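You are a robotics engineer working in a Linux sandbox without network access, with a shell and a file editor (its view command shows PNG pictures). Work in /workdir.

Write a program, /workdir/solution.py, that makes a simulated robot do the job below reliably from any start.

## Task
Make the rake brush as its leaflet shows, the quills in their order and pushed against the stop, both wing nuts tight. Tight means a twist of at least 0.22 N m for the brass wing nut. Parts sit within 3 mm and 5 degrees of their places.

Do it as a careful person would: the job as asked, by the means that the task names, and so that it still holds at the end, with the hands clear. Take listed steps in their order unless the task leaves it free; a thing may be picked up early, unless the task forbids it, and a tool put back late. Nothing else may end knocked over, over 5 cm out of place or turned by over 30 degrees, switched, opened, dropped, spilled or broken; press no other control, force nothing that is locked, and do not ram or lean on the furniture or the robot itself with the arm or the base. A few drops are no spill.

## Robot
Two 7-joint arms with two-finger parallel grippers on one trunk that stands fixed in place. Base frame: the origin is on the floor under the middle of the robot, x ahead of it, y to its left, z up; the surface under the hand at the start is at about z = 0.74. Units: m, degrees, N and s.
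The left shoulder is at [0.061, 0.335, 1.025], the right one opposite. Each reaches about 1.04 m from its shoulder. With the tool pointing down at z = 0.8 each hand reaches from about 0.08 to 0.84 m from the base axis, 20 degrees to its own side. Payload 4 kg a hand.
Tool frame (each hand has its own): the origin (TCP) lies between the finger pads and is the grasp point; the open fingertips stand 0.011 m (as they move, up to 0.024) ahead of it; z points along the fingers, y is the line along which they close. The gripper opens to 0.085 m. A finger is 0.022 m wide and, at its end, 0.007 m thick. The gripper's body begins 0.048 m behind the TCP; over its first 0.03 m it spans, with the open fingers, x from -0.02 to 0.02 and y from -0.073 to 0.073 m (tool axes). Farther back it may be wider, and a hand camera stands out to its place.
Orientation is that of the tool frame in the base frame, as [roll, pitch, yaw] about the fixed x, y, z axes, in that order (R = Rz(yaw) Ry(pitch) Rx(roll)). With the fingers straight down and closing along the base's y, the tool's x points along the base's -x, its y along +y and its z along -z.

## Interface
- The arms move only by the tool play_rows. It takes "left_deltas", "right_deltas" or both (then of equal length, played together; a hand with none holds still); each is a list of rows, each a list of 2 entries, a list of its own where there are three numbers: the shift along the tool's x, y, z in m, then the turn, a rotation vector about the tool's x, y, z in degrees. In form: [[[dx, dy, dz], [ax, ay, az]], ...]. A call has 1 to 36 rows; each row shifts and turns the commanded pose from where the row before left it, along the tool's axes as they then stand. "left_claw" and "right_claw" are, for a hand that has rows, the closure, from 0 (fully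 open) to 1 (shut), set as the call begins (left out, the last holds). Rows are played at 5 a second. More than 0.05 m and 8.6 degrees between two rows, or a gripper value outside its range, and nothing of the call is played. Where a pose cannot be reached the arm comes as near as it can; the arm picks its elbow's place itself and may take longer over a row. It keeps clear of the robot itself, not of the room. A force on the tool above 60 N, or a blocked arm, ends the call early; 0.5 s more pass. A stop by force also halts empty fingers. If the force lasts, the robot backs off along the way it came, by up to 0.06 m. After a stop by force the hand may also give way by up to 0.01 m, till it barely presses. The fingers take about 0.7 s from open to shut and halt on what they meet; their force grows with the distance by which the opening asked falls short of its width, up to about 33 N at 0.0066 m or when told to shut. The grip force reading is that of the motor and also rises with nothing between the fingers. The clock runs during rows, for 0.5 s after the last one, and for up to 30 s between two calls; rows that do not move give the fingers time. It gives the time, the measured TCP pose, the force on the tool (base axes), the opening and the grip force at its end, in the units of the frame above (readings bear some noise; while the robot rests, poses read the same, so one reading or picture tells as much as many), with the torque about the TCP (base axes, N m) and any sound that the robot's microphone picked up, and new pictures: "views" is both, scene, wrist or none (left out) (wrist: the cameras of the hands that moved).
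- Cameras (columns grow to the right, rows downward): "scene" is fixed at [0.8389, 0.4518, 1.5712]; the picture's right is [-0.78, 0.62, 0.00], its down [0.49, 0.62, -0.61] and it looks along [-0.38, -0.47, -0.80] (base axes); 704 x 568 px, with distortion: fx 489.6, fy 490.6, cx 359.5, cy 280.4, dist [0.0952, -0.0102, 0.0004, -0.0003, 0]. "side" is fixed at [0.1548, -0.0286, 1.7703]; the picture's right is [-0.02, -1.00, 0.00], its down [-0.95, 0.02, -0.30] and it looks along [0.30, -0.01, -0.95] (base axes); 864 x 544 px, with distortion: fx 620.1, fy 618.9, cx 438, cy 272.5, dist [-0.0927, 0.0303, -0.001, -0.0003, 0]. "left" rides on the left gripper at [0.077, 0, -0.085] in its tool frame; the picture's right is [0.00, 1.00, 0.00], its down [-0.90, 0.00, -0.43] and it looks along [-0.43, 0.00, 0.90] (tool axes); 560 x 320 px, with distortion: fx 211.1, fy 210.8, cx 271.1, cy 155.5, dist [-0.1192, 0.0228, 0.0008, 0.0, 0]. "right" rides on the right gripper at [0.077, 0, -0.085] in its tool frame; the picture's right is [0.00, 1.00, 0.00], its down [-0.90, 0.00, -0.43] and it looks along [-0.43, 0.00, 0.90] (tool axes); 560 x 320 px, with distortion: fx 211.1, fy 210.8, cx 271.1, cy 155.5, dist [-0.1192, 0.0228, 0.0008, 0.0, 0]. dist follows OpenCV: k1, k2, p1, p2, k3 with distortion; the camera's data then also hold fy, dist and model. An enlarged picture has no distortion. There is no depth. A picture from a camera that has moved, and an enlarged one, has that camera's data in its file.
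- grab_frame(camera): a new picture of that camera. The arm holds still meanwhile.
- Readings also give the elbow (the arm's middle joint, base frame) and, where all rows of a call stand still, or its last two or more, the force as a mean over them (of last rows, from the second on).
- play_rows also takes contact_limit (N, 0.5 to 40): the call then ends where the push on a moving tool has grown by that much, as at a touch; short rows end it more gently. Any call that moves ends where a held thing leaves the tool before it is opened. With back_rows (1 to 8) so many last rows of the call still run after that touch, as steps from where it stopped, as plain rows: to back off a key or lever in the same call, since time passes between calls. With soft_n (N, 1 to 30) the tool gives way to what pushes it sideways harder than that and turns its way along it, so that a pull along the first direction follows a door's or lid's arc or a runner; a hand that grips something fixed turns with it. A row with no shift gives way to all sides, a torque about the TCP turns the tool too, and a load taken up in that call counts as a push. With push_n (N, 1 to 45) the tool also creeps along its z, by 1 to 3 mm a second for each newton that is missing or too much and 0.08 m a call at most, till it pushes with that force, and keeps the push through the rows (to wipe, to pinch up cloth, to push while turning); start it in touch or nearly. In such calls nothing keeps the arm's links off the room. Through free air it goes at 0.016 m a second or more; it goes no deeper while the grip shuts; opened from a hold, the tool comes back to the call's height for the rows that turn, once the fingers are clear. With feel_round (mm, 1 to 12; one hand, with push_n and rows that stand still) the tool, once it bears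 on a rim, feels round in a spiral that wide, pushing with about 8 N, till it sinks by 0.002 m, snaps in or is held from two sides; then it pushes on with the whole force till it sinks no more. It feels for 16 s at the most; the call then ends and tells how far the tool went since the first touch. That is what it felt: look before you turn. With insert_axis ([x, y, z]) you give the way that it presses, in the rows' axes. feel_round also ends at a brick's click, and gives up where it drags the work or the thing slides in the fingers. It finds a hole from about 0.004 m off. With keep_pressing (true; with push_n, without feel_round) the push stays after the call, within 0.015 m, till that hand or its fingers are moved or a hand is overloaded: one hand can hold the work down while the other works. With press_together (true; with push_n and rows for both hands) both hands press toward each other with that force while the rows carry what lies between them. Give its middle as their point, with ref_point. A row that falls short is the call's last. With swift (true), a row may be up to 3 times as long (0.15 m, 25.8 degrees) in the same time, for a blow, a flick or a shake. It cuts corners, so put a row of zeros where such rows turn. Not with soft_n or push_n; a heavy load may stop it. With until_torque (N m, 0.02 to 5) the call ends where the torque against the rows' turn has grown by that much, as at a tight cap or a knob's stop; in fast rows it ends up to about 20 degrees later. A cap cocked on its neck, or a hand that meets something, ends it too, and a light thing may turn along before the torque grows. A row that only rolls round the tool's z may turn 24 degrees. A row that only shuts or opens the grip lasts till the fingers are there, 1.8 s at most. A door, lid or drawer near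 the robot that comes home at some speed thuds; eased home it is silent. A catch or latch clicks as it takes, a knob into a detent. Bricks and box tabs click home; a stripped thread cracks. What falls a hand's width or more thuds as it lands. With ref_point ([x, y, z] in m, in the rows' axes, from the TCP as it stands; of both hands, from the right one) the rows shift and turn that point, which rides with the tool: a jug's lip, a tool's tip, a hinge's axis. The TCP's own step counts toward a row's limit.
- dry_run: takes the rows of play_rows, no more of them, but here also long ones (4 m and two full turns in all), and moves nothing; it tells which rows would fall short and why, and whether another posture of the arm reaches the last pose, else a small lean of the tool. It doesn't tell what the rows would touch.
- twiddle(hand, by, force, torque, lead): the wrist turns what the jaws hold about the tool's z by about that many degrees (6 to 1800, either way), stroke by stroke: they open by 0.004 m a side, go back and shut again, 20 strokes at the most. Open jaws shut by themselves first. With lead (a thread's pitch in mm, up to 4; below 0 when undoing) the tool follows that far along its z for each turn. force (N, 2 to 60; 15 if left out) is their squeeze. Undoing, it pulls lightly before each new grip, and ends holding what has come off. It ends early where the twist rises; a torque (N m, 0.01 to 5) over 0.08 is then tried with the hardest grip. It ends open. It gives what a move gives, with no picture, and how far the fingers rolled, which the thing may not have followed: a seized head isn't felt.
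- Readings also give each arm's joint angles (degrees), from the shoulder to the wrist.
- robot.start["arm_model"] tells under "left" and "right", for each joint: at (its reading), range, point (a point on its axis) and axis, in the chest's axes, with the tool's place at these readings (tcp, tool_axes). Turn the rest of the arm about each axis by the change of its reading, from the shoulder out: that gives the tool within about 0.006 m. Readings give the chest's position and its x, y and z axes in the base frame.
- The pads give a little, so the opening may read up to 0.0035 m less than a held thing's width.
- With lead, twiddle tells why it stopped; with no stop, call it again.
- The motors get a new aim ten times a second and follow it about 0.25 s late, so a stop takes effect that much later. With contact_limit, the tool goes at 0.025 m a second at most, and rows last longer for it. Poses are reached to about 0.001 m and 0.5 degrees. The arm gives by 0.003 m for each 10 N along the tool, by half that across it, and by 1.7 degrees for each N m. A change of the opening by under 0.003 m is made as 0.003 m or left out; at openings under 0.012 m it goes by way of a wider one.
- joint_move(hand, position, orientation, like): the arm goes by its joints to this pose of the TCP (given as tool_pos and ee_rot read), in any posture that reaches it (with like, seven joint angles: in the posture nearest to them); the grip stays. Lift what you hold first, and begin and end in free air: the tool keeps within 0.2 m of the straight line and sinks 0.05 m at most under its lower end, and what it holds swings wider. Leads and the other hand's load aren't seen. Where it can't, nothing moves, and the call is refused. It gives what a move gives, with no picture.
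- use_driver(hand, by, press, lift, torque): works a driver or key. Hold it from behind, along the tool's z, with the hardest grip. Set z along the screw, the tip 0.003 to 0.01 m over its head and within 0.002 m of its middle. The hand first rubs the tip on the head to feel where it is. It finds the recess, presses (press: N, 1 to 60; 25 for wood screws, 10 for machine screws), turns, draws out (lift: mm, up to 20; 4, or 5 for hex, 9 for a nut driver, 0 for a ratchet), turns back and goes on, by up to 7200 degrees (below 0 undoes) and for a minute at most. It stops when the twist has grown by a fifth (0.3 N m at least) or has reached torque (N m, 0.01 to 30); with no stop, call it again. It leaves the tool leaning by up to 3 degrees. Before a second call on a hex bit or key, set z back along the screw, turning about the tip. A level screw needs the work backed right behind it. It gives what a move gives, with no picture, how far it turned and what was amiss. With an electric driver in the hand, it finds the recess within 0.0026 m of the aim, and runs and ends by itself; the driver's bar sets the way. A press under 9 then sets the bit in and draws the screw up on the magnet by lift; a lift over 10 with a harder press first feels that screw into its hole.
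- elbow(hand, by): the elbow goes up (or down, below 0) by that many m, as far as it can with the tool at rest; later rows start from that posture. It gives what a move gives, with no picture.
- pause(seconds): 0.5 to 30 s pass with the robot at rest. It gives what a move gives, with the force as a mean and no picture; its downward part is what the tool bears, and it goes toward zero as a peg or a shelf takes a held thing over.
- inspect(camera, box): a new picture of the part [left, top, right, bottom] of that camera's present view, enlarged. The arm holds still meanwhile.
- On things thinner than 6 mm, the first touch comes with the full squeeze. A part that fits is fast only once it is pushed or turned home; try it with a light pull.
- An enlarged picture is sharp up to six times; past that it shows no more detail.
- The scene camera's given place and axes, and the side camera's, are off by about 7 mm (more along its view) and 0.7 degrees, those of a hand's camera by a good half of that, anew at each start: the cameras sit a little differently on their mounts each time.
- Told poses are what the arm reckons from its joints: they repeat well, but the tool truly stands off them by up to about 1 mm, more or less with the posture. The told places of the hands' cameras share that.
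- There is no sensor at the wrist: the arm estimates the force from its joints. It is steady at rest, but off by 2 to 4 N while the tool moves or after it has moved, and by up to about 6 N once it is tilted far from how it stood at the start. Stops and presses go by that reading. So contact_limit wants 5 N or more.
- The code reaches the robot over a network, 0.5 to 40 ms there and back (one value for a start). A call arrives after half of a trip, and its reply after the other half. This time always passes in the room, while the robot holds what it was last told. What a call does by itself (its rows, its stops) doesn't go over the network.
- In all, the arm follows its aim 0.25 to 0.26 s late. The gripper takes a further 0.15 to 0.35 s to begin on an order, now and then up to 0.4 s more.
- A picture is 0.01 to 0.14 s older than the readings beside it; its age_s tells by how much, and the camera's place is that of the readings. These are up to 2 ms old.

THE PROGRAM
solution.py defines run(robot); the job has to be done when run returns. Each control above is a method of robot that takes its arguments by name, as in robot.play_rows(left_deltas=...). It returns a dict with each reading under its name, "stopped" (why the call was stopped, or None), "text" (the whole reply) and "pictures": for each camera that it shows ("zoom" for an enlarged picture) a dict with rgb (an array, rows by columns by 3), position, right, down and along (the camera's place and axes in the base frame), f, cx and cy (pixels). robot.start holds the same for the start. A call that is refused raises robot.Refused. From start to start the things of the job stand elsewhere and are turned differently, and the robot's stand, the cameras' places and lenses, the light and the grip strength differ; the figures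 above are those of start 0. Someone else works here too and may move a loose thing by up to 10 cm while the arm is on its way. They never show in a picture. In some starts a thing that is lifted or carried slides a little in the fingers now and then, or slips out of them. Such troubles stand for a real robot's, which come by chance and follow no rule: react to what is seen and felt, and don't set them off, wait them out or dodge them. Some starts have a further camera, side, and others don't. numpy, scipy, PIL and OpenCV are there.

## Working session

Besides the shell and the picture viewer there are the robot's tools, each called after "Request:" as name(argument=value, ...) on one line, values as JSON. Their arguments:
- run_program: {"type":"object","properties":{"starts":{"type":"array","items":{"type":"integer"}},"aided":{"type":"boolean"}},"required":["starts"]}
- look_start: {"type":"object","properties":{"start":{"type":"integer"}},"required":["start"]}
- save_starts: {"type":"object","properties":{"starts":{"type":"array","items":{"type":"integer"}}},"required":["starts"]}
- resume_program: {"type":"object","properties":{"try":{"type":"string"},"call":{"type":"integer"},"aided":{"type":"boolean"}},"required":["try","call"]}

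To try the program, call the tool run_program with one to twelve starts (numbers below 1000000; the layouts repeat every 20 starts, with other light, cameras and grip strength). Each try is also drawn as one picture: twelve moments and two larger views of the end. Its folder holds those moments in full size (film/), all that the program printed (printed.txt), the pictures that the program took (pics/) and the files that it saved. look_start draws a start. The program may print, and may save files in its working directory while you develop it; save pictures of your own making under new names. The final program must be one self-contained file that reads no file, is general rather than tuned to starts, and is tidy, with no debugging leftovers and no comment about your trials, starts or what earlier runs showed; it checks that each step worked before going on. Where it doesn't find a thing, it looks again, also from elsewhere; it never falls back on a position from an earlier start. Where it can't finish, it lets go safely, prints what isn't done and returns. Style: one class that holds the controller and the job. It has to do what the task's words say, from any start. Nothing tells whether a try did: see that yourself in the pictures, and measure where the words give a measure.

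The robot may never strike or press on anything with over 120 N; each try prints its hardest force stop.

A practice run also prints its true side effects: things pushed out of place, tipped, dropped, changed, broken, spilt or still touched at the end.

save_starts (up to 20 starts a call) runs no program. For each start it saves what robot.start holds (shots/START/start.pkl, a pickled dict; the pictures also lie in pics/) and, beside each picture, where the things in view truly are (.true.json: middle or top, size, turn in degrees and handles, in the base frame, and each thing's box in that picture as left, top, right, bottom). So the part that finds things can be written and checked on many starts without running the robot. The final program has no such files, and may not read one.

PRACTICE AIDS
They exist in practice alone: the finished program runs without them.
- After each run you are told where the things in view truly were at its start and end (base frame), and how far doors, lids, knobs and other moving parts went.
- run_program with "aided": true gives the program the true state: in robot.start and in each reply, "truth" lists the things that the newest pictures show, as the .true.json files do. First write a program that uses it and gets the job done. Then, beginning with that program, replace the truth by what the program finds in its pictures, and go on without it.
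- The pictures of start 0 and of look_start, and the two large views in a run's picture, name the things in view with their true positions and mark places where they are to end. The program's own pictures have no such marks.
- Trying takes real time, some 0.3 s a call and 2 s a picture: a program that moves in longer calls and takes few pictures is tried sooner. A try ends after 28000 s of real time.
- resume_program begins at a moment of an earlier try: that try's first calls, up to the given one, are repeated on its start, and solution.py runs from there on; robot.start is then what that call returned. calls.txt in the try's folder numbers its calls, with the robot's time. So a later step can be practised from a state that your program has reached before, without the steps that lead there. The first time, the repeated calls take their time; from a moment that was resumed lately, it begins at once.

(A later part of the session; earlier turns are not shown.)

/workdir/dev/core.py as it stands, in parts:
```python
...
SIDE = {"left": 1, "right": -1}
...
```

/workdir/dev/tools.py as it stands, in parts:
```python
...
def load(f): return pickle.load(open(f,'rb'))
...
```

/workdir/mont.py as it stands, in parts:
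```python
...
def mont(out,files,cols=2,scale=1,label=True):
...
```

View /workdir/runs/008_start11/film.png

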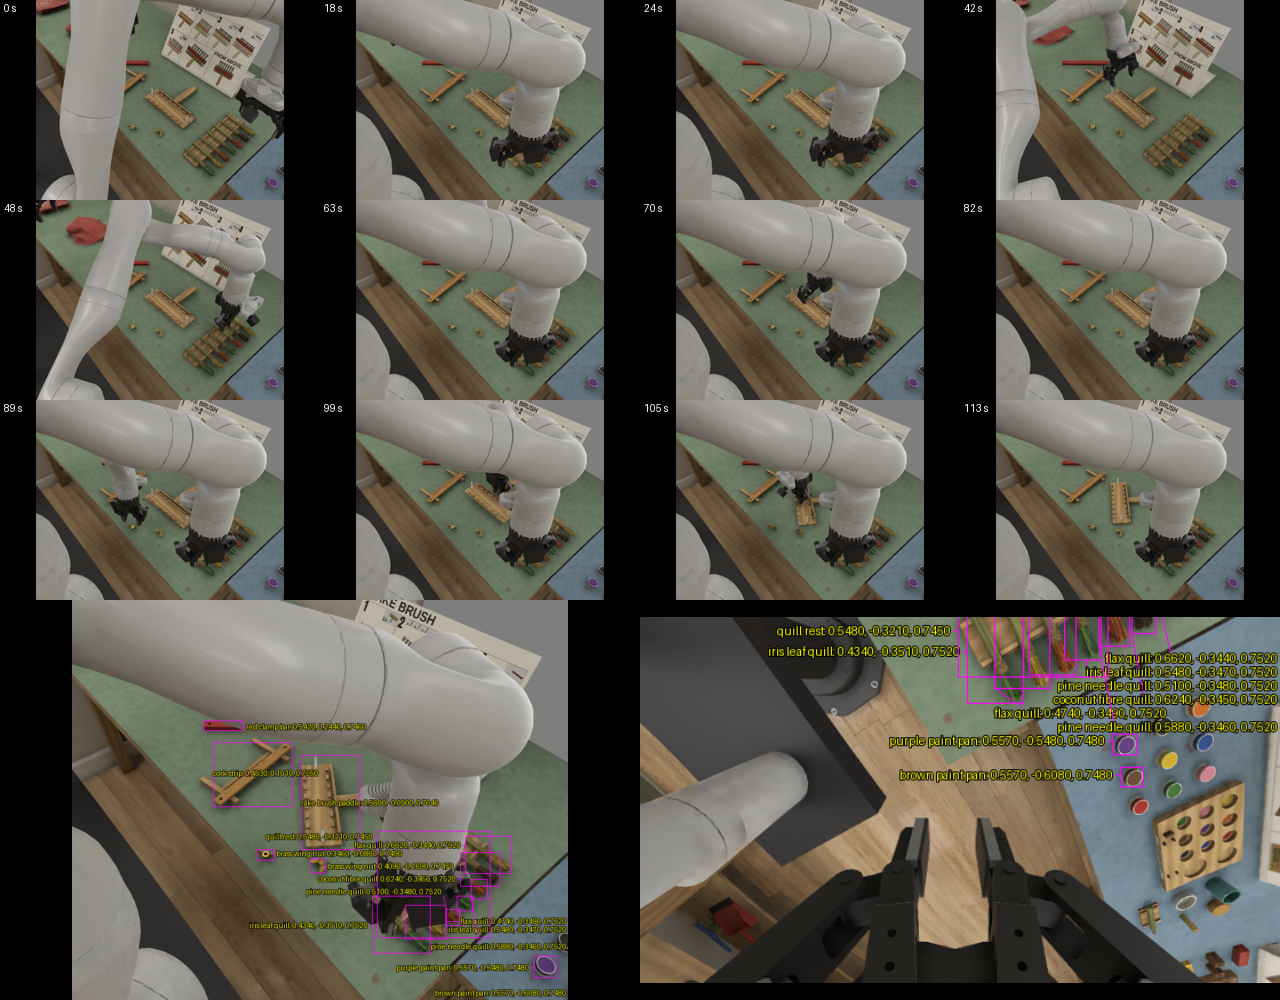

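Request:
run_program(starts=[2,3,4,5,6,7,8,10,12,15,17,19], aided=true)

```text
start 2: the program ran to its end; ended at 94 s after 48 calls; force stops 0; side effects: none; picture: runs/009_start2/film.png
truly, at the start (base frame, m): rake brush paddle middle [0.496, 0.012, 0.764], turned -81.0 degrees; pine needle quill middle [0.456, -0.24, 0.752], turned -10.0 degrees; flax quill middle [0.606, -0.266, 0.752], turned -10.0 degrees; iris leaf quill middle [0.381, -0.227, 0.752], turned -10.0 degrees; coconut fibre quill middle [0.568, -0.26, 0.752], turned -10.0 degrees; iris leaf quill middle [0.493, -0.246, 0.752], turned -10.0 degrees; flax quill middle [0.42, -0.234, 0.752], turned 170.0 degrees; pine needle quill middle [0.532, -0.253, 0.752], turned 170.0 degrees; cork strip middle [0.449, 0.214, 0.755], turned 0.0 degrees; red clamp bar middle [0.455, 0.379, 0.746], turned 12.0 degrees; brass wing nut middle [0.345, 0.114, 0.747], turned -26.0 degrees; brass wing nut middle [0.546, -0.124, 0.749], turned -106.0 degrees; bar rest middle [0.449, 0.242, 0.746], turned -90.0 degrees; rake brush leaflet middle [0.757, 0.057, 0.873], turned -92.0 degrees; quill rest middle [0.499, -0.22, 0.745], turned -100.0 degrees; purple paint pan middle [0.557, -0.448, 0.748], turned -90.0 degrees
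truly, at the end (base frame, m): rake brush paddle middle [0.496, 0.012, 0.764], turned -81.0 degrees; pine needle quill middle [0.456, -0.24, 0.752], turned -10.0 degrees; flax quill middle [0.606, -0.266, 0.752], turned -10.0 degrees; iris leaf quill middle [0.381, -0.227, 0.752], turned -10.0 degrees; coconut fibre quill middle [0.568, -0.26, 0.752], turned -10.0 degrees; iris leaf quill middle [0.493, -0.246, 0.752], turned -10.0 degrees; flax quill middle [0.42, -0.234, 0.752], turned 170.0 degrees; pine needle quill middle [0.532, -0.253, 0.752], turned 170.0 degrees; cork strip middle [0.449, 0.214, 0.755], turned 0.0 degrees; red clamp bar middle [0.455, 0.379, 0.746], turned 12.0 degrees; brass wing nut middle [0.345, 0.114, 0.747], turned -26.0 degrees; brass wing nut middle [0.546, -0.124, 0.749], turned -106.0 degrees; bar rest middle [0.449, 0.242, 0.746], turned -90.0 degrees; purple paint pan middle [0.557, -0.448, 0.748], turned -90.0 degrees; brown paint pan middle [0.557, -0.508, 0.748], turned -90.0 degrees; quill rest middle [0.499, -0.22, 0.745], turned -100.0 degrees
[-50.1, 1.1, -31.5, 114.8, 0.5, 64.2, 78.6] [-48.4, 1.3, -29.8, 114.6, 0.5, 64.4, 78.2]

start 3: the program ran to its end; ended at 105 s after 48 calls; force stops 0; side effects: none; picture: runs/009_start3/film.png
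truly, at the start (base frame, m): rake brush paddle middle [0.439, -0.121, 0.764], turned -91.0 degrees; pine needle quill middle [0.386, -0.38, 0.752], turned -3.0 degrees; flax quill middle [0.538, -0.389, 0.752], turned -3.0 degrees; iris leaf quill middle [0.31, -0.375, 0.752], turned -3.0 degrees; coconut fibre quill middle [0.5, -0.387, 0.752], turned -3.0 degrees; iris leaf quill middle [0.424, -0.382, 0.752], turned -3.0 degrees; flax quill middle [0.35, -0.378, 0.752], turned 177.0 degrees; pine needle quill middle [0.463, -0.385, 0.752], turned 177.0 degrees; cork strip middle [0.459, 0.069, 0.755], turned -9.0 degrees; red clamp bar middle [0.52, 0.164, 0.746], turned 17.0 degrees; brass wing nut middle [0.291, -0.055, 0.747], turned -72.0 degrees; brass wing nut middle [0.294, -0.201, 0.747], turned -40.0 degrees; bar rest middle [0.463, 0.097, 0.746], turned -99.0 degrees; purple paint pan middle [0.507, -0.598, 0.748], turned -90.0 degrees; black paint pan middle [0.569, -0.598, 0.748], turned -90.0 degrees; brown paint pan middle [0.507, -0.658, 0.748], turned -90.0 degrees
truly, at the end (base frame, m): rake brush paddle middle [0.439, -0.121, 0.764], turned -91.0 degrees; pine needle quill middle [0.386, -0.38, 0.752], turned -3.0 degrees; flax quill middle [0.538, -0.389, 0.752], turned -3.0 degrees; iris leaf quill middle [0.31, -0.375, 0.752], turned -3.0 degrees; coconut fibre quill middle [0.5, -0.387, 0.752], turned -3.0 degrees; iris leaf quill middle [0.424, -0.382, 0.752], turned -3.0 degrees; flax quill middle [0.35, -0.378, 0.752], turned 177.0 degrees; pine needle quill middle [0.463, -0.385, 0.752], turned 177.0 degrees; cork strip middle [0.459, 0.069, 0.755], turned -9.0 degrees; red clamp bar middle [0.52, 0.164, 0.746], turned 17.0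 degrees; brass wing nut middle [0.291, -0.055, 0.747], turned -72.0 degrees; brass wing nut middle [0.294, -0.201, 0.747], turned -40.0 degrees; quill rest middle [0.426, -0.356, 0.745], turned -93.0 degrees; red t-shirt middle [0.489, 0.571, 0.756], its own corners (two of the hem, then the upper outer ends) [[0.417, 0.522, 0.742], [0.593, 0.454, 0.752], [0.573, 0.558, 0.749], [0.511, 0.681, 0.741]], the middle of its top edge [0.574, 0.529, 0.746], 36% lying open; purple paint pan middle [0.507, -0.598, 0.748], turned -90.0 degrees; brown paint pan middle [0.507, -0.658, 0.748], turned -90.0 degrees
[-48.6, 1.3, -30.0, 114.5, 0.5, 64.6, 78.6] [-46.9, 1.3, -28.4, 114.4, 0.5, 64.7, 78.1]

start 4: the program ran to its end; ended at 96 s after 48 calls; force stops 0; side effects: none; picture: runs/009_start4/film.png
truly, at the start (base frame, m): rake brush paddle middle [0.483, -0.037, 0.764], turned -101.0 degrees; pine needle quill middle [0.427, -0.256, 0.752], turned -4.0 degrees; flax quill middle [0.579, -0.266, 0.752], turned -4.0 degrees; iris leaf quill middle [0.351, -0.251, 0.752], turned -4.0 degrees; coconut fibre quill middle [0.541, -0.263, 0.752], turned -4.0 degrees; iris leaf quill middle [0.465, -0.259, 0.752], turned -4.0 degrees; flax quill middle [0.391, -0.254, 0.752], turned 176.0 degrees; pine needle quill middle [0.504, -0.261, 0.752], turned 176.0 degrees; cork strip middle [0.529, 0.167, 0.755], turned 0.0 degrees; red clamp bar middle [0.496, 0.296, 0.746], turned -42.0 degrees; brass wing nut middle [0.352, 0.13, 0.747], turned 39.0 degrees; brass wing nut middle [0.426, -0.144, 0.749], turned -36.0 degrees; bar rest middle [0.529, 0.195, 0.746], turned -90.0 degrees; quill rest middle [0.467, -0.232, 0.745], turned -94.0 degrees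; rake brush leaflet middle [0.781, 0.047, 0.873], turned -96.0 degrees; purple paint pan middle [0.557, -0.498, 0.748], turned -90.0 degrees
truly, at the end (base frame, m): rake brush paddle middle [0.483, -0.037, 0.764], turned -101.0 degrees; pine needle quill middle [0.427, -0.256, 0.752], turned -4.0 degrees; flax quill middle [0.579, -0.266, 0.752], turned -4.0 degrees; iris leaf quill middle [0.351, -0.251, 0.752], turned -4.0 degrees; coconut fibre quill middle [0.541, -0.263, 0.752], turned -4.0 degrees; iris leaf quill middle [0.465, -0.259, 0.752], turned -4.0 degrees; flax quill middle [0.391, -0.254, 0.752], turned 176.0 degrees; pine needle quill middle [0.504, -0.261, 0.752], turned 176.0 degrees; cork strip middle [0.529, 0.167, 0.755], turned 0.0 degrees; red clamp bar middle [0.496, 0.296, 0.746], turned -42.0 degrees; brass wing nut middle [0.352, 0.13, 0.747], turned 39.0 degrees; brass wing nut middle [0.426, -0.144, 0.749], turned -36.0 degrees; quill rest middle [0.467, -0.232, 0.745], turned -94.0 degrees; purple paint pan middle [0.557, -0.498, 0.748], turned -90.0 degrees; brown paint pan middle [0.557, -0.558, 0.748], turned -90.0 degrees; black paint pan middle [0.619, -0.498, 0.748], turned -90.0 degrees
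[-53.6, 1.1, -35.0, 114.7, 0.6, 64.2, 78.5] [-60.7, 1.6, -42.6, 114.4, 1.4, 64.3, 77.6]

start 5: the program ran to its end; ended at 92 s after 48 calls; force stops 0; side effects: none; picture: runs/009_start5/film.png
truly, at the start (base frame, m): rake brush paddle middle [0.516, -0.033, 0.764], turned 158.0 degrees; pine needle quill middle [0.477, -0.249, 0.752], turned 0.0 degrees; flax quill middle [0.629, -0.25, 0.752], turned 0.0 degrees; iris leaf quill middle [0.401, -0.249, 0.752], turned 0.0 degrees; coconut fibre quill middle [0.591, -0.25, 0.752], turned 0.0 degrees; iris leaf quill middle [0.515, -0.249, 0.752], turned 0.0 degrees; flax quill middle [0.44, -0.249, 0.752], turned 180.0 degrees; pine needle quill middle [0.554, -0.249, 0.752], turned 180.0 degrees; cork strip middle [0.444, 0.165, 0.755], turned 10.0 degrees; red clamp bar middle [0.453, 0.279, 0.754], turned -34.0 degrees; brass wing nut middle [0.343, 0.084, 0.747], turned 59.0 degrees; brass wing nut middle [0.325, -0.152, 0.747], turned 57.0 degrees; bar rest middle [0.439, 0.192, 0.746], turned -80.0 degrees; quill rest middle [0.515, -0.223, 0.745], turned -90.0 degrees; purple paint pan middle [0.557, -0.498, 0.748], turned -90.0 degrees; rake brush leaflet middle [0.843, -0.038, 0.873], turned -77.0 degrees
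truly, at the end (base frame, m): rake brush paddle middle [0.516, -0.033, 0.764], turned 158.0 degrees; pine needle quill middle [0.477, -0.249, 0.752], turned 0.0 degrees; flax quill middle [0.629, -0.25, 0.752], turned 0.0 degrees; iris leaf quill middle [0.401, -0.249, 0.752], turned 0.0 degrees; coconut fibre quill middle [0.591, -0.25, 0.752], turned 0.0 degrees; iris leaf quill middle [0.515, -0.249, 0.752], turned 0.0 degrees; flax quill middle [0.44, -0.249, 0.752], turned 180.0 degrees; pine needle quill middle [0.554, -0.249, 0.752], turned 180.0 degrees; cork strip middle [0.444, 0.165, 0.755], turned 10.0 degrees; red clamp bar middle [0.453, 0.279, 0.754], turned -34.0 degrees; brass wing nut middle [0.343, 0.084, 0.747], turned 59.0 degrees; brass wing nut middle [0.325, -0.152, 0.747], turned 57.0 degrees; purple paint pan middle [0.557, -0.498, 0.748], turned -90.0 degrees; bar rest middle [0.439, 0.192, 0.746], turned -80.0 degrees; brown paint pan middle [0.557, -0.558, 0.748], turned -90.0 degrees; quill rest middle [0.515, -0.223, 0.745], turned -90.0 degrees
[-53.9, 1.4, -35.3, 114.5, 0.7, 64.5, 78.2] [-59.9, 1.8, -41.8, 114.3, 1.4, 64.6, 77.6]

start 6: the program ran to its end; ended at 90 s after 48 calls; force stops 0; side effects: none; picture: runs/009_start6/film.png
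truly, at the start (base frame, m): rake brush paddle middle [0.59, -0.006, 0.764], turned -7.0 degrees; pine needle quill middle [0.502, -0.26, 0.752], turned -5.0 degrees; flax quill middle [0.654, -0.273, 0.752], turned -5.0 degrees; iris leaf quill middle [0.426, -0.253, 0.752], turned -5.0 degrees; coconut fibre quill middle [0.616, -0.269, 0.752], turned -5.0 degrees; iris leaf quill middle [0.54, -0.263, 0.752], turned -5.0 degrees; flax quill middle [0.466, -0.257, 0.752], turned 175.0 degrees; pine needle quill middle [0.579, -0.266, 0.752], turned 175.0 degrees; cork strip middle [0.609, 0.184, 0.755], turned 6.0 degrees; red clamp bar middle [0.603, 0.24, 0.758], turned 6.0 degrees; brass wing nut middle [0.419, 0.073, 0.747], turned 52.0 degrees; brass wing nut middle [0.426, 0.003, 0.747], turned -76.0 degrees; bar rest middle [0.606, 0.212, 0.746], turned -84.0 degrees; quill rest middle [0.543, -0.237, 0.745], turned -95.0 degrees; purple paint pan middle [0.607, -0.498, 0.748], turned -90.0 degrees; black paint pan middle [0.669, -0.498, 0.748], turned -90.0 degrees
truly, at the end (base frame, m): rake brush paddle middle [0.59, -0.006, 0.764], turned -7.0 degrees; pine needle quill middle [0.502, -0.26, 0.752], turned -5.0 degrees; flax quill middle [0.654, -0.273, 0.752], turned -5.0 degrees; iris leaf quill middle [0.426, -0.253, 0.752], turned -5.0 degrees; coconut fibre quill middle [0.616, -0.269, 0.752], turned -5.0 degrees; iris leaf quill middle [0.54, -0.263, 0.752], turned -5.0 degrees; flax quill middle [0.466, -0.257, 0.752], turned 175.0 degrees; pine needle quill middle [0.579, -0.266, 0.752], turned 175.0 degrees; cork strip middle [0.609, 0.184, 0.755], turned 6.0 degrees; red clamp bar middle [0.603, 0.24, 0.758], turned 6.0 degrees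; brass wing nut middle [0.419, 0.073, 0.747], turned 52.0 degrees; brass wing nut middle [0.426, 0.003, 0.747], turned -76.0 degrees; quill rest middle [0.543, -0.237, 0.745], turned -95.0 degrees; purple paint pan middle [0.607, -0.498, 0.748], turned -90.0 degrees; brown paint pan middle [0.607, -0.558, 0.748], turned -90.0 degrees; red paint pan middle [0.607, -0.618, 0.748], turned -90.0 degrees
[-51.0, 1.0, -32.5, 114.8, 0.6, 64.2, 78.3] [-59.5, 1.7, -41.4, 114.4, 1.3, 64.4, 77.7]

start 7: the program ran to its end; ended at 96 s after 48 calls; force stops 0; side effects: none; picture: runs/009_start7/film.png
truly, at the start (base frame, m): rake brush paddle middle [0.494, -0.066, 0.764], turned -5.0 degrees; pine needle quill middle [0.431, -0.339, 0.752], turned -7.0 degrees; flax quill middle [0.582, -0.356, 0.752], turned -7.0 degrees; iris leaf quill middle [0.356, -0.33, 0.752], turned -7.0 degrees; coconut fibre quill middle [0.544, -0.352, 0.752], turned -7.0 degrees; iris leaf quill middle [0.469, -0.343, 0.752], turned -7.0 degrees; flax quill middle [0.395, -0.335, 0.752], turned 173.0 degrees; pine needle quill middle [0.508, -0.348, 0.752], turned 173.0 degrees; cork strip middle [0.469, 0.118, 0.755], turned -1.0 degrees; red clamp bar middle [0.505, 0.265, 0.753], turned -59.0 degrees; brass wing nut middle [0.336, 0.042, 0.747], turned 132.0 degrees; brass wing nut middle [0.344, -0.056, 0.747], turned -82.0 degrees; quill rest middle [0.473, -0.317, 0.745], turned -97.0 degrees; bar rest middle [0.469, 0.146, 0.746], turned -91.0 degrees; purple paint pan middle [0.557, -0.548, 0.748], turned -90.0 degrees; black paint pan middle [0.619, -0.548, 0.748], turned -90.0 degrees
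truly, at the end (base frame, m): rake brush paddle middle [0.494, -0.066, 0.764], turned -5.0 degrees; pine needle quill middle [0.431, -0.339, 0.752], turned -7.0 degrees; flax quill middle [0.582, -0.356, 0.752], turned -7.0 degrees; iris leaf quill middle [0.356, -0.33, 0.752], turned -7.0 degrees; coconut fibre quill middle [0.544, -0.352, 0.752], turned -7.0 degrees; iris leaf quill middle [0.469, -0.343, 0.752], turned -7.0 degrees; flax quill middle [0.395, -0.335, 0.752], turned 173.0 degrees; pine needle quill middle [0.508, -0.348, 0.752], turned 173.0 degrees; cork strip middle [0.469, 0.118, 0.755], turned -1.0 degrees; red clamp bar middle [0.505, 0.265, 0.753], turned -59.0 degrees; brass wing nut middle [0.336, 0.042, 0.747], turned 132.0 degrees; brass wing nut middle [0.344, -0.056, 0.747], turned -82.0 degrees; quill rest middle [0.473, -0.317, 0.745], turned -97.0 degrees; purple paint pan middle [0.557, -0.548, 0.748], turned -90.0 degrees; red t-shirt middle [0.54, 0.621, 0.756], its own corners (two of the hem, then the upper outer ends) [[0.467, 0.572, 0.742], [0.643, 0.504, 0.752], [0.623, 0.608, 0.749], [0.561, 0.731, 0.741]], the middle of its top edge [0.625, 0.578, 0.746], 36% lying open; brown paint pan middle [0.557, -0.608, 0.748], turned -90.0 degrees
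[-56.8, 1.6, -38.7, 114.3, 1.1, 64.5, 77.8] [-65.1, 2.2, -47.2, 114.3, 1.7, 64.4, 77.3]

start 8: the program ran to its end; ended at 95 s after 48 calls; force stops 0; side effects: none; picture: runs/009_start8/film.png
truly, at the start (base frame, m): rake brush paddle middle [0.518, 0.03, 0.764], turned -94.0 degrees; pine needle quill middle [0.382, -0.249, 0.752], turned 0.0 degrees; flax quill middle [0.534, -0.249, 0.752], turned 0.0 degrees; iris leaf quill middle [0.306, -0.25, 0.752], turned 0.0 degrees; coconut fibre quill middle [0.496, -0.249, 0.752], turned 0.0 degrees; iris leaf quill middle [0.42, -0.249, 0.752], turned 0.0 degrees; flax quill middle [0.346, -0.25, 0.752], turned -180.0 degrees; pine needle quill middle [0.46, -0.249, 0.752], turned -180.0 degrees; cork strip middle [0.423, 0.215, 0.755], turned -5.0 degrees; red clamp bar middle [0.573, 0.355, 0.746], turned -5.0 degrees; brass wing nut middle [0.358, 0.051, 0.749], turned -94.0 degrees; brass wing nut middle [0.304, 0.026, 0.749], turned -71.0 degrees; bar rest middle [0.425, 0.243, 0.746], turned -95.0 degrees; quill rest middle [0.421, -0.223, 0.745], turned -90.0 degrees; rake brush leaflet middle [0.77, 0.095, 0.873], turned -82.0 degrees; purple paint pan middle [0.507, -0.448, 0.748], turned -90.0 degrees
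truly, at the end (base frame, m): rake brush paddle middle [0.518, 0.03, 0.764], turned -94.0 degrees; pine needle quill middle [0.382, -0.249, 0.752], turned 0.0 degrees; flax quill middle [0.534, -0.249, 0.752], turned 0.0 degrees; iris leaf quill middle [0.306, -0.25, 0.752], turned 0.0 degrees; coconut fibre quill middle [0.496, -0.249, 0.752], turned 0.0 degrees; iris leaf quill middle [0.42, -0.249, 0.752], turned 0.0 degrees; flax quill middle [0.346, -0.25, 0.752], turned -180.0 degrees; pine needle quill middle [0.46, -0.249, 0.752], turned -180.0 degrees; cork strip middle [0.423, 0.215, 0.755], turned -5.0 degrees; red clamp bar middle [0.573, 0.355, 0.746], turned -5.0 degrees; brass wing nut middle [0.358, 0.051, 0.749], turned -94.0 degrees; brass wing nut middle [0.304, 0.026, 0.749], turned -71.0 degrees; purple paint pan middle [0.507, -0.448, 0.748], turned -90.0 degrees; brown paint pan middle [0.507, -0.508, 0.748], turned -90.0 degrees; bar rest middle [0.425, 0.243, 0.746], turned -95.0 degrees; quill rest middle [0.421, -0.223, 0.745], turned -90.0 degrees
[-58.6, 1.7, -40.3, 114.3, 1.2, 64.5, 77.5] [-54.8, 1.6, -36.5, 114.3, 1.0, 64.6, 78.0]

start 10: the program ran to its end; ended at 99 s after 48 calls; force stops 0; side effects: none; picture: runs/009_start10/film.png
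truly, at the start (base frame, m): rake brush paddle middle [0.579, -0.098, 0.764], turned -83.0 degrees; pine needle quill middle [0.596, -0.307, 0.752], turned -1.0 degrees; flax quill middle [0.748, -0.309, 0.752], turned -1.0 degrees; iris leaf quill middle [0.52, -0.305, 0.752], turned -1.0 degrees; coconut fibre quill middle [0.71, -0.309, 0.752], turned -1.0 degrees; iris leaf quill middle [0.634, -0.307, 0.752], turned -1.0 degrees; flax quill middle [0.56, -0.306, 0.752], turned 179.0 degrees; pine needle quill middle [0.674, -0.308, 0.752], turned 179.0 degrees; cork strip middle [0.67, 0.096, 0.755], turned 20.0 degrees; red clamp bar middle [0.644, 0.191, 0.746], turned 18.0 degrees; brass wing nut middle [0.459, 0.11, 0.747], turned 69.0 degrees; brass wing nut middle [0.434, -0.078, 0.747], turned 95.0 degrees; quill rest middle [0.636, -0.281, 0.745], turned -91.0 degrees; purple paint pan middle [0.657, -0.548, 0.748], turned -90.0 degrees; black paint pan middle [0.719, -0.548, 0.748], turned -90.0 degrees; brown paint pan middle [0.657, -0.608, 0.748], turned -90.0 degrees
truly, at the end (base frame, m): rake brush paddle middle [0.579, -0.098, 0.764], turned -83.0 degrees; pine needle quill middle [0.596, -0.307, 0.752], turned -1.0 degrees; flax quill middle [0.748, -0.309, 0.752], turned -1.0 degrees; iris leaf quill middle [0.52, -0.305, 0.752], turned -1.0 degrees; coconut fibre quill middle [0.71, -0.309, 0.752], turned -1.0 degrees; iris leaf quill middle [0.634, -0.307, 0.752], turned -1.0 degrees; flax quill middle [0.56, -0.306, 0.752], turned 179.0 degrees; pine needle quill middle [0.674, -0.308, 0.752], turned 179.0 degrees; cork strip middle [0.67, 0.096, 0.755], turned 20.0 degrees; red clamp bar middle [0.644, 0.191, 0.746], turned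 18.0 degrees; brass wing nut middle [0.459, 0.11, 0.747], turned 69.0 degrees; brass wing nut middle [0.434, -0.078, 0.747], turned 95.0 degrees; quill rest middle [0.636, -0.281, 0.745], turned -91.0 degrees; purple paint pan middle [0.657, -0.548, 0.748], turned -90.0 degrees; red t-shirt middle [0.639, 0.622, 0.756], its own corners (two of the hem, then the upper outer ends) [[0.567, 0.572, 0.742], [0.743, 0.505, 0.752], [0.723, 0.608, 0.749], [0.661, 0.731, 0.741]], the middle of its top edge [0.724, 0.579, 0.746], 36% lying open
[-52.0, 1.2, -33.2, 114.8, 0.4, 64.1, 78.8] [-45.7, 1.1, -27.2, 114.7, 0.5, 64.4, 78.2]

start 12: the program ran to its end; ended at 99 s after 48 calls; force stops 0; side effects: none; picture: runs/009_start12/film.png
truly, at the start (base frame, m): rake brush paddle middle [0.494, -0.062, 0.764], turned -93.0 degrees; pine needle quill middle [0.426, -0.314, 0.752], turned -2.0 degrees; flax quill middle [0.578, -0.321, 0.752], turned -2.0 degrees; iris leaf quill middle [0.35, -0.311, 0.752], turned -2.0 degrees; coconut fibre quill middle [0.54, -0.319, 0.752], turned -2.0 degrees; iris leaf quill middle [0.464, -0.316, 0.752], turned -2.0 degrees; flax quill middle [0.389, -0.313, 0.752], turned 178.0 degrees; pine needle quill middle [0.503, -0.318, 0.752], turned 178.0 degrees; cork strip middle [0.522, 0.097, 0.755], turned 0.0 degrees; red clamp bar middle [0.666, 0.215, 0.746], turned 172.0 degrees; brass wing nut middle [0.349, -0.057, 0.747], turned -26.0 degrees; brass wing nut middle [0.402, -0.218, 0.747], turned -158.0 degrees; bar rest middle [0.522, 0.125, 0.746], turned -90.0 degrees; purple paint pan middle [0.557, -0.548, 0.748], turned -90.0 degrees; black paint pan middle [0.619, -0.548, 0.748], turned -90.0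 degrees; quill rest middle [0.466, -0.289, 0.745], turned -92.0 degrees
truly, at the end (base frame, m): rake brush paddle middle [0.494, -0.062, 0.764], turned -93.0 degrees; pine needle quill middle [0.426, -0.314, 0.752], turned -2.0 degrees; flax quill middle [0.578, -0.321, 0.752], turned -2.0 degrees; iris leaf quill middle [0.35, -0.311, 0.752], turned -2.0 degrees; coconut fibre quill middle [0.54, -0.319, 0.752], turned -2.0 degrees; iris leaf quill middle [0.464, -0.316, 0.752], turned -2.0 degrees; flax quill middle [0.389, -0.313, 0.752], turned 178.0 degrees; pine needle quill middle [0.503, -0.318, 0.752], turned 178.0 degrees; cork strip middle [0.522, 0.097, 0.755], turned 0.0 degrees; red clamp bar middle [0.666, 0.215, 0.746], turned 172.0 degrees; brass wing nut middle [0.349, -0.057, 0.747], turned -26.0 degrees; brass wing nut middle [0.402, -0.218, 0.747], turned -158.0 degrees; quill rest middle [0.466, -0.289, 0.745], turned -92.0 degrees; purple paint pan middle [0.557, -0.548, 0.748], turned -90.0 degrees; red t-shirt middle [0.539, 0.621, 0.756], its own corners (two of the hem, then the upper outer ends) [[0.467, 0.572, 0.742], [0.643, 0.505, 0.752], [0.623, 0.608, 0.749], [0.561, 0.731, 0.741]], the middle of its top edge [0.624, 0.579, 0.746], 36% lying open; brown paint pan middle [0.557, -0.608, 0.748], turned -90.0 degrees
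[-54.7, 1.2, -36.2, 114.6, 0.8, 64.3, 78.0] [-46.9, 1.3, -28.6, 114.5, 0.8, 64.5, 77.7]

start 15: the program ran to its end; ended at 91 s after 48 calls; force stops 0; side effects: none; picture: runs/009_start15/film.png
truly, at the start (base frame, m): rake brush paddle middle [0.498, -0.095, 0.764], turned -79.0 degrees; pine needle quill middle [0.43, -0.334, 0.752], turned -1.0 degrees; flax quill middle [0.582, -0.337, 0.752], turned -1.0 degrees; iris leaf quill middle [0.354, -0.332, 0.752], turned -1.0 degrees; coconut fibre quill middle [0.544, -0.336, 0.752], turned -1.0 degrees; iris leaf quill middle [0.468, -0.334, 0.752], turned -1.0 degrees; flax quill middle [0.394, -0.333, 0.752], turned 179.0 degrees; pine needle quill middle [0.508, -0.335, 0.752], turned 179.0 degrees; cork strip middle [0.476, 0.112, 0.755], turned -2.0 degrees; red clamp bar middle [0.483, 0.205, 0.753], turned -152.0 degrees; brass wing nut middle [0.344, -0.01, 0.747], turned -148.0 degrees; brass wing nut middle [0.344, -0.22, 0.747], turned -138.0 degrees; bar rest middle [0.477, 0.14, 0.746], turned -92.0 degrees; quill rest middle [0.47, -0.308, 0.745], turned -91.0 degrees; rake brush leaflet middle [0.763, -0.173, 0.873], turned -85.0 degrees; purple paint pan middle [0.557, -0.548, 0.748], turned -90.0 degrees
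truly, at the end (base frame, m): rake brush paddle middle [0.498, -0.095, 0.764], turned -79.0 degrees; pine needle quill middle [0.43, -0.334, 0.752], turned -1.0 degrees; flax quill middle [0.582, -0.337, 0.752], turned -1.0 degrees; iris leaf quill middle [0.354, -0.332, 0.752], turned -1.0 degrees; coconut fibre quill middle [0.544, -0.336, 0.752], turned -1.0 degrees; iris leaf quill middle [0.468, -0.334, 0.752], turned -1.0 degrees; flax quill middle [0.394, -0.333, 0.752], turned 179.0 degrees; pine needle quill middle [0.508, -0.335, 0.752], turned 179.0 degrees; cork strip middle [0.476, 0.112, 0.755], turned -2.0 degrees; red clamp bar middle [0.483, 0.205, 0.753], turned -152.0 degrees; brass wing nut middle [0.344, -0.01, 0.747], turned -148.0 degrees; brass wing nut middle [0.344, -0.22, 0.747], turned -138.0 degrees; quill rest middle [0.47, -0.308, 0.745], turned -91.0 degrees; purple paint pan middle [0.557, -0.548, 0.748], turned -90.0 degrees; red t-shirt middle [0.539, 0.621, 0.756], its own corners (two of the hem, then the upper outer ends) [[0.467, 0.572, 0.742], [0.643, 0.505, 0.752], [0.623, 0.608, 0.749], [0.561, 0.731, 0.741]], the middle of its top edge [0.624, 0.579, 0.746], 36% lying open; brown paint pan middle [0.557, -0.608, 0.748], turned -90.0 degrees
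[-53.2, 1.0, -34.5, 114.9, 0.6, 64.0, 78.4] [-59.0, 1.7, -41.1, 114.3, 1.4, 64.5, 77.5]

start 17: the program ran to its end; ended at 94 s after 48 calls; force stops 0; side effects: none; picture: runs/009_start17/film.png
truly, at the start (base frame, m): rake brush paddle middle [0.568, -0.108, 0.764], turned -3.0 degrees; pine needle quill middle [0.449, -0.397, 0.752], turned 9.0 degrees; flax quill middle [0.599, -0.373, 0.752], turned 9.0 degrees; iris leaf quill middle [0.374, -0.409, 0.752], turned 9.0 degrees; coconut fibre quill middle [0.562, -0.379, 0.752], turned 9.0 degrees; iris leaf quill middle [0.487, -0.391, 0.752], turned 9.0 degrees; flax quill middle [0.413, -0.403, 0.752], turned -171.0 degrees; pine needle quill middle [0.526, -0.385, 0.752], turned -171.0 degrees; cork strip middle [0.522, 0.042, 0.755], turned 0.0 degrees; red clamp bar middle [0.596, 0.206, 0.746], turned 27.0 degrees; brass wing nut middle [0.381, -0.093, 0.747], turned 165.0 degrees; brass wing nut middle [0.352, -0.214, 0.747], turned 2.0 degrees; bar rest middle [0.522, 0.07, 0.746], turned -90.0 degrees; quill rest middle [0.483, -0.365, 0.745], turned -81.0 degrees; purple paint pan middle [0.557, -0.598, 0.748], turned -90.0 degrees
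truly, at the end (base frame, m): rake brush paddle middle [0.568, -0.108, 0.764], turned -3.0 degrees; pine needle quill middle [0.449, -0.397, 0.752], turned 9.0 degrees; flax quill middle [0.599, -0.373, 0.752], turned 9.0 degrees; iris leaf quill middle [0.374, -0.409, 0.752], turned 9.0 degrees; coconut fibre quill middle [0.562, -0.379, 0.752], turned 9.0 degrees; iris leaf quill middle [0.487, -0.391, 0.752], turned 9.0 degrees; flax quill middle [0.413, -0.403, 0.752], turned -171.0 degrees; pine needle quill middle [0.526, -0.385, 0.752], turned -171.0 degrees; cork strip middle [0.522, 0.042, 0.755], turned 0.0 degrees; red clamp bar middle [0.596, 0.206, 0.746], turned 27.0 degrees; brass wing nut middle [0.381, -0.093, 0.747], turned 165.0 degrees; brass wing nut middle [0.352, -0.214, 0.747], turned 2.0 degrees; quill rest middle [0.483, -0.365, 0.745], turned -81.0 degrees; red t-shirt middle [0.539, 0.571, 0.756], its own corners (two of the hem, then the upper outer ends) [[0.467, 0.522, 0.742], [0.643, 0.455, 0.752], [0.623, 0.558, 0.749], [0.561, 0.681, 0.741]], the middle of its top edge [0.624, 0.529, 0.746], 36% lying open; purple paint pan middle [0.557, -0.598, 0.748], turned -90.0 degrees; brown paint pan middle [0.557, -0.658, 0.748], turned -90.0 degrees
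[-50.5, 1.0, -31.7, 114.9, 0.4, 64.1, 78.8] [-57.6, 1.5, -39.3, 114.5, 0.9, 64.4, 78.1]

start 19: the program ran to its end; ended at 94 s after 48 calls; force stops 0; side effects: none; picture: runs/009_start19/film.png
truly, at the start (base frame, m): rake brush paddle middle [0.49, 0.014, 0.764], turned -97.0 degrees; pine needle quill middle [0.441, -0.244, 0.752], turned 0.0 degrees; flax quill middle [0.593, -0.244, 0.752], turned 0.0 degrees; iris leaf quill middle [0.365, -0.244, 0.752], turned 0.0 degrees; coconut fibre quill middle [0.555, -0.244, 0.752], turned 0.0 degrees; iris leaf quill middle [0.479, -0.244, 0.752], turned 0.0 degrees; flax quill middle [0.404, -0.244, 0.752], turned 180.0 degrees; pine needle quill middle [0.518, -0.244, 0.752], turned 180.0 degrees; cork strip middle [0.574, 0.233, 0.755], turned 1.0 degrees; red clamp bar middle [0.575, 0.307, 0.758], turned 9.0 degrees; brass wing nut middle [0.341, 0.045, 0.747], turned 73.0 degrees; brass wing nut middle [0.353, -0.06, 0.747], turned -85.0 degrees; bar rest middle [0.573, 0.261, 0.746], turned -89.0 degrees; quill rest middle [0.48, -0.217, 0.745], turned -90.0 degrees; purple paint pan middle [0.557, -0.448, 0.748], turned -90.0 degrees; rake brush leaflet middle [0.796, -0.048, 0.873], turned -99.0 degrees
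truly, at the end (base frame, m): rake brush paddle middle [0.49, 0.014, 0.764], turned -97.0 degrees; pine needle quill middle [0.441, -0.244, 0.752], turned 0.0 degrees; flax quill middle [0.593, -0.244, 0.752], turned 0.0 degrees; iris leaf quill middle [0.365, -0.244, 0.752], turned 0.0 degrees; coconut fibre quill middle [0.555, -0.244, 0.752], turned 0.0 degrees; iris leaf quill middle [0.479, -0.244, 0.752], turned 0.0 degrees; flax quill middle [0.404, -0.244, 0.752], turned 180.0 degrees; pine needle quill middle [0.518, -0.244, 0.752], turned 180.0 degrees; cork strip middle [0.574, 0.233, 0.755], turned 1.0 degrees; red clamp bar middle [0.575, 0.307, 0.758], turned 9.0 degrees; brass wing nut middle [0.341, 0.045, 0.747], turned 73.0 degrees; brass wing nut middle [0.353, -0.06, 0.747], turned -85.0 degrees; purple paint pan middle [0.557, -0.448, 0.748], turned -90.0 degrees; brown paint pan middle [0.557, -0.508, 0.748], turned -90.0 degrees; quill rest middle [0.48, -0.217, 0.745], turned -90.0 degrees; red paint pan middle [0.557, -0.568, 0.748], turned -90.0 degrees
[-53.8, 1.1, -35.1, 114.7, 0.5, 64.2, 78.4] [-60.8, 1.8, -42.9, 114.4, 1.6, 64.4, 77.1]
```

```bash
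cd /workdir
cat > dev/data.py <<'EOF'
import glob,pickle,re
DS={int(re.search(r'start(\d+)',f).group(1)):f for f in sorted(glob.glob('/workdir/runs/00[89]_start*/data.pkl'))}
DS=dict(sorted(DS.items()))
def data(s): return pickle.load(open(DS[s],'rb'))
EOF
cat > dev/t1.py <<'EOF'
for f in('core','vis','tools','data'): exec(open(f'/workdir/dev/{f}.py').read())
o=[];l=[]
for s in DS:
    V,T=data(s)
    if 'leaf' in V: l.append(cv2.resize(V['leaf'][...,::-1],(400,300),interpolation=cv2.INTER_AREA))
    if s in(1,5,9,17):
        o+=[bgr(V[k]) for k in('sv_left0','sv_left1','sv_right0','sv_right1')]
print([i.shape for i in o[:4]],len(l))
mont('/workdir/v/a.png',o,4,0.9); mont('/workdir/v/b.png',l,5)
EOF
python3 dev/t1.py
```

```text
[(318, 560, 3), (318, 560, 3), (318, 560, 3), (318, 560, 3)] 0Traceback (most recent call last):
  File "/workdir/dev/t1.py", line 9, in <module>
    mont('/workdir/v/a.png',o,4,0.9); mont('/workdir/v/b.png',l,5)
                                      ~~~~^^^^^^^^^^^^^^^^^^^^^^^^
  File "/workdir/mont.py", line 5, in mont
    H=max(i.shape[0] for i in ims);W=max(i.shape[1] for i in ims)
ValueError: max() iterable argument is empty
```

View /workdir/v/a.png

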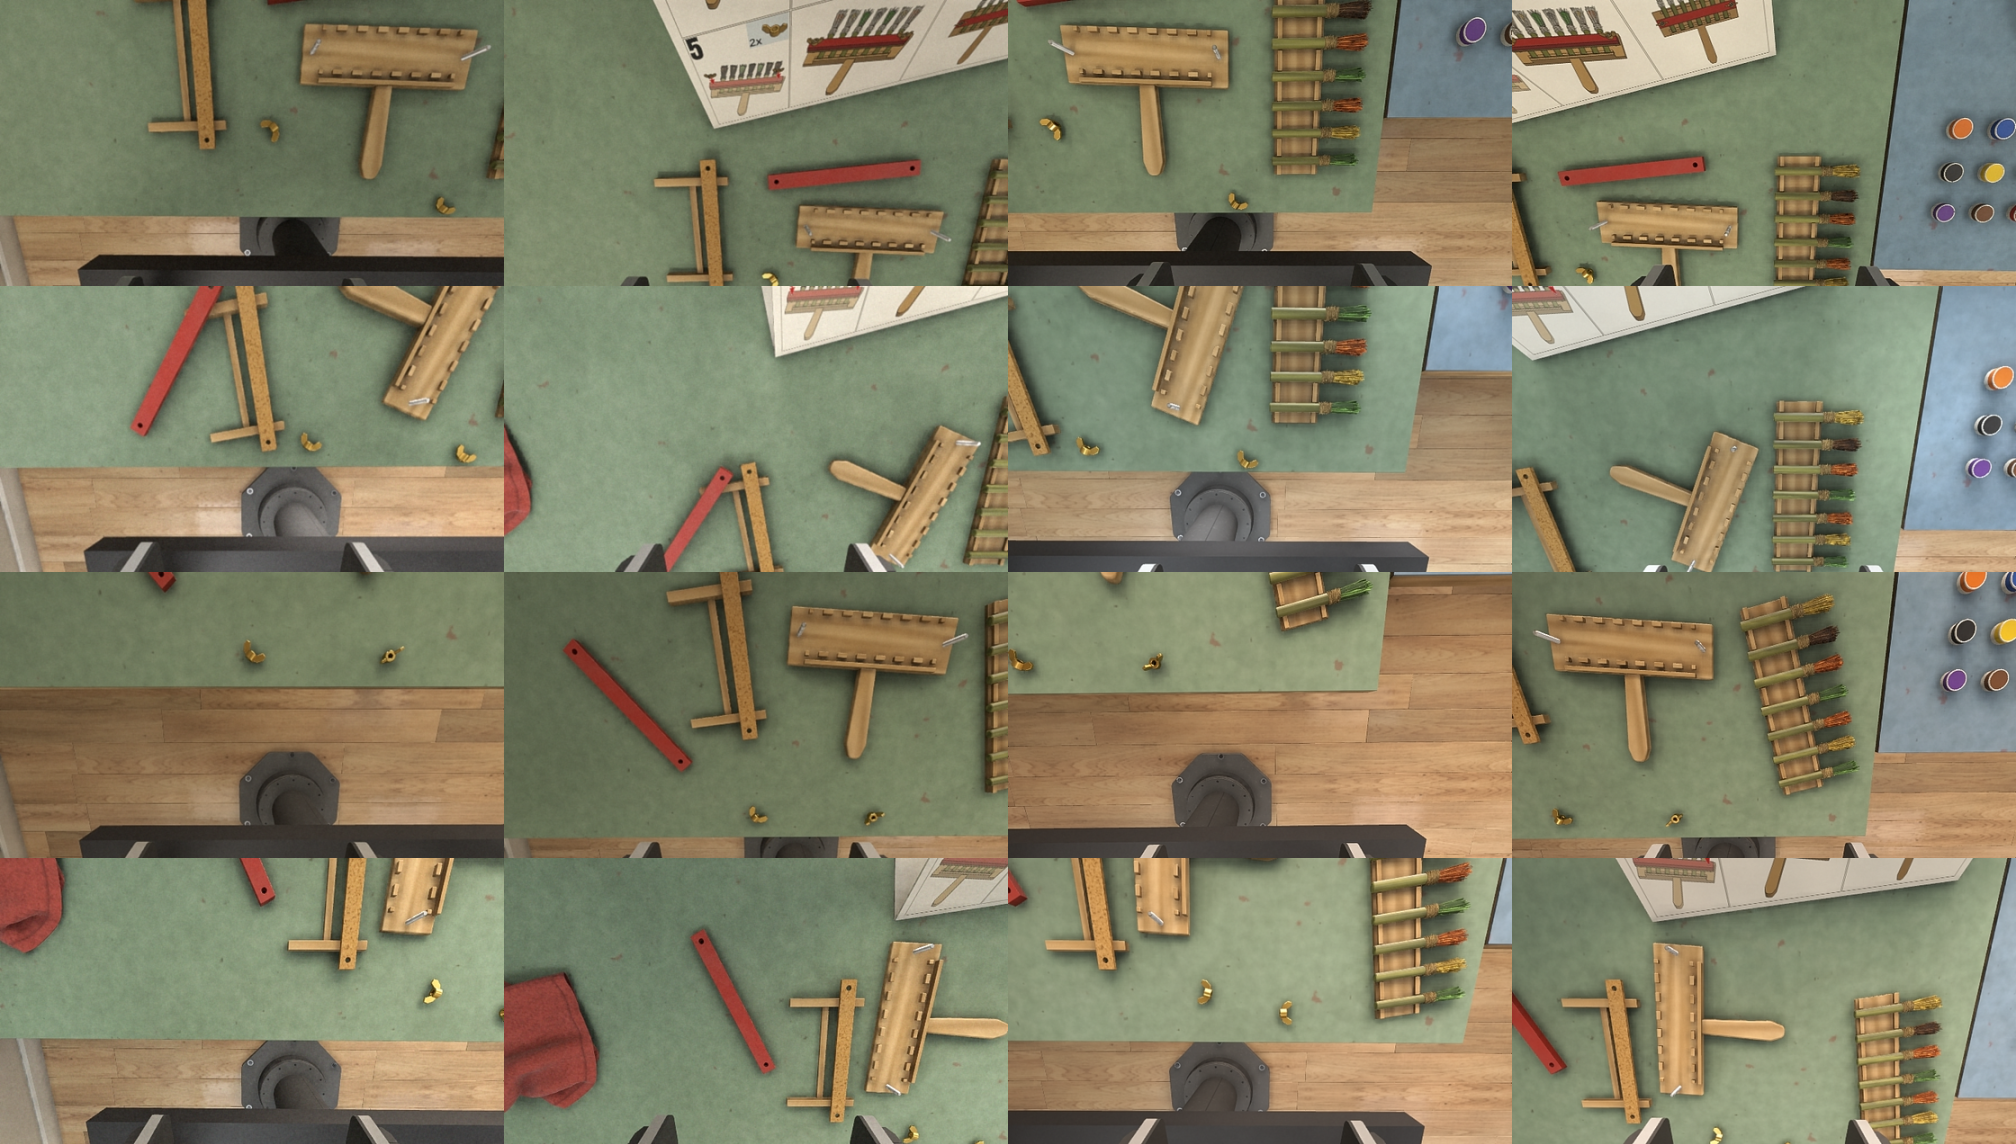

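View /workdir/v/b.png

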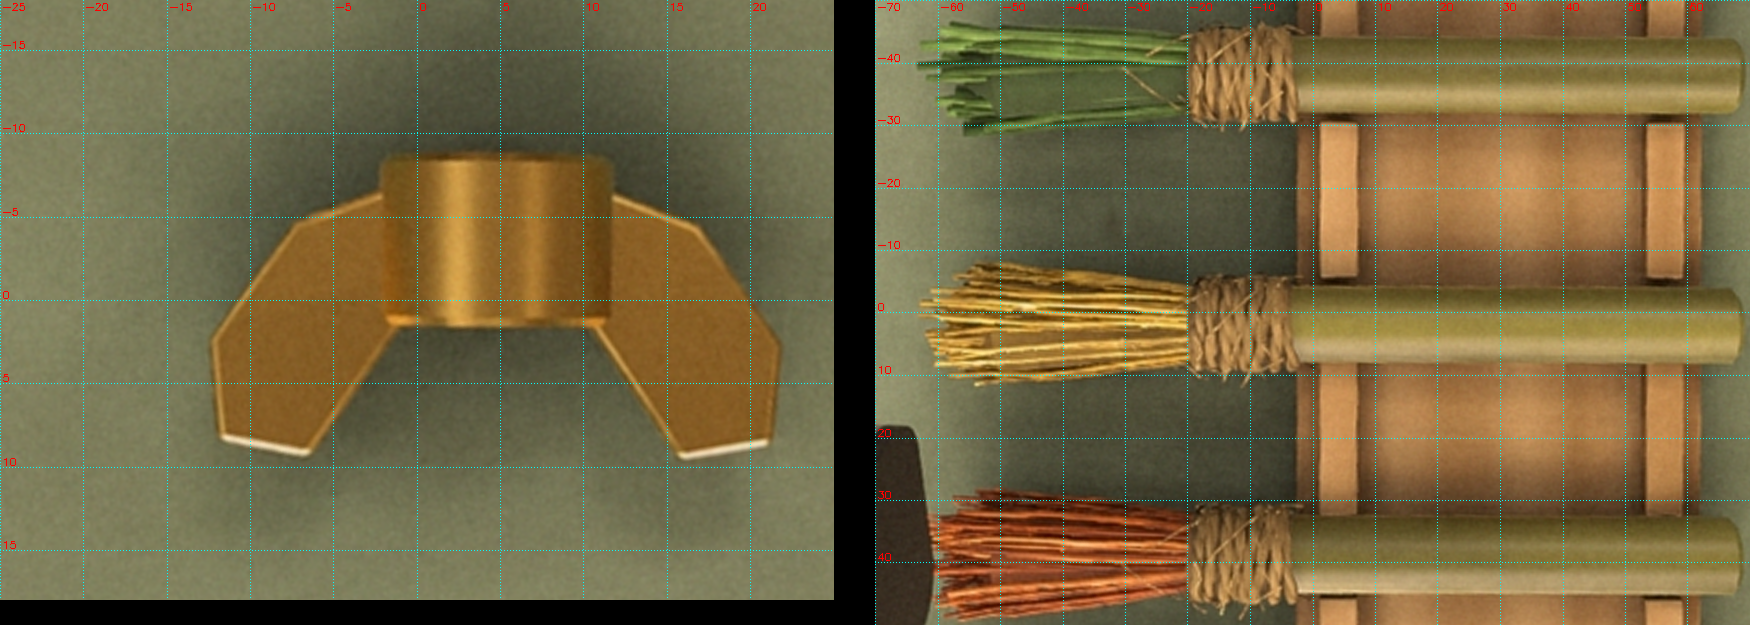

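```bash
cd /workdir && cat > dev/t2.py <<'EOF'
for f in('core','vis','tools','data'): exec(open(f'/workdir/dev/{f}.py').read())
def chroma(rgb):
    g=np.log(rgb.astype(np.float32)+4); return np.dstack([g[...,0]-g[...,1],g[...,2]-g[...,1],g[...,1]])
def tab(v):
    c=chroma(cv2.blur(v.rgb,(3,3))).reshape(-1,3); c=c[(c[:,0]<0.03)&(c[:,1]<-0.05)&(c[:,1]>-0.6)&(c[:,2]>3.8)]
    return np.median(c,0)
for s in DS:
    V,T=data(s); r=[]
    for h in SIDE:
        a=np.array([tab(v) for k,v in V.items() if v.hand==h]); r.append(f'{h} {a.mean(0).round(2)} sd {a.std(0).round(3)}')
    print(s,*r)
o=[]
for s in(3,6,12):
    V,T=data(s); o+=[bgr(V[k]) for k in('cal_right0','cal_right2','quills','quillpre4','corktop','corkpre','barpre','nutpre1')]
mont('/workdir/v/a.png',o,4,0.9)
EOF
python3 dev/t2.py
```

```text
1 left [-0.1  -0.24  4.79] sd [0.002 0.002 0.06 ] right [-0.1  -0.25  4.82] sd [0.003 0.003 0.158]
2 left [-0.1  -0.2   4.67] sd [0.002 0.002 0.05 ] right [-0.07 -0.22  4.86] sd [0.002 0.003 0.155]
3 left [-0.08 -0.19  4.95] sd [0.011 0.007 0.093] right [-0.1  -0.19  5.03] sd [0.005 0.002 0.155]
4 left [-0.11 -0.22  4.96] sd [0.005 0.005 0.139] right [-0.12 -0.21  4.93] sd [0.004 0.006 0.131]
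5 left [-0.12 -0.2   5.  ] sd [0.002 0.004 0.049] right [-0.14 -0.17  4.88] sd [0.005 0.005 0.138]
6 left [-0.08 -0.22  4.8 ] sd [0.004 0.006 0.091] right [-0.11 -0.21  4.86] sd [0.006 0.003 0.117]
7 left [-0.08 -0.22  4.76] sd [0.002 0.002 0.075] right [-0.08 -0.23  4.76] sd [0.002 0.003 0.151]
8 left [-0.09 -0.19  4.88] sd [0.002 0.004 0.069] right [-0.15 -0.15  4.73] sd [0.005 0.004 0.145]
9 left [-0.08 -0.26  4.73] sd [0.001 0.002 0.093] right [-0.06 -0.25  4.83] sd [0.001 0.002 0.143]
10 left [-0.09 -0.26  4.97] sd [0.006 0.004 0.059] right [-0.02 -0.28  5.2 ] sd [0.002 0.005 0.191]
11 left [-0.17 -0.17  4.73] sd [0.002 0.004 0.053] right [-0.11 -0.22  4.73] sd [0.002 0.002 0.126]
12 left [-0.12 -0.16  4.86] sd [0.002 0.003 0.054] right [-0.06 -0.22  4.78] sd [0.002 0.002 0.167]
15 left [-0.08 -0.23  4.82] sd [0.004 0.008 0.061] right [-0.11 -0.2   4.66] sd [0.003 0.002 0.128]
17 left [-0.11 -0.21  5.  ] sd [0.01  0.004 0.096] right [-0.07 -0.22  4.97] sd [0.004 0.005 0.099]
19 left [-0.07 -0.23  4.83] sd [0.002 0.002 0.056] right [-0.1  -0.18  4.79] sd [0.001 0.005 0.143]
```

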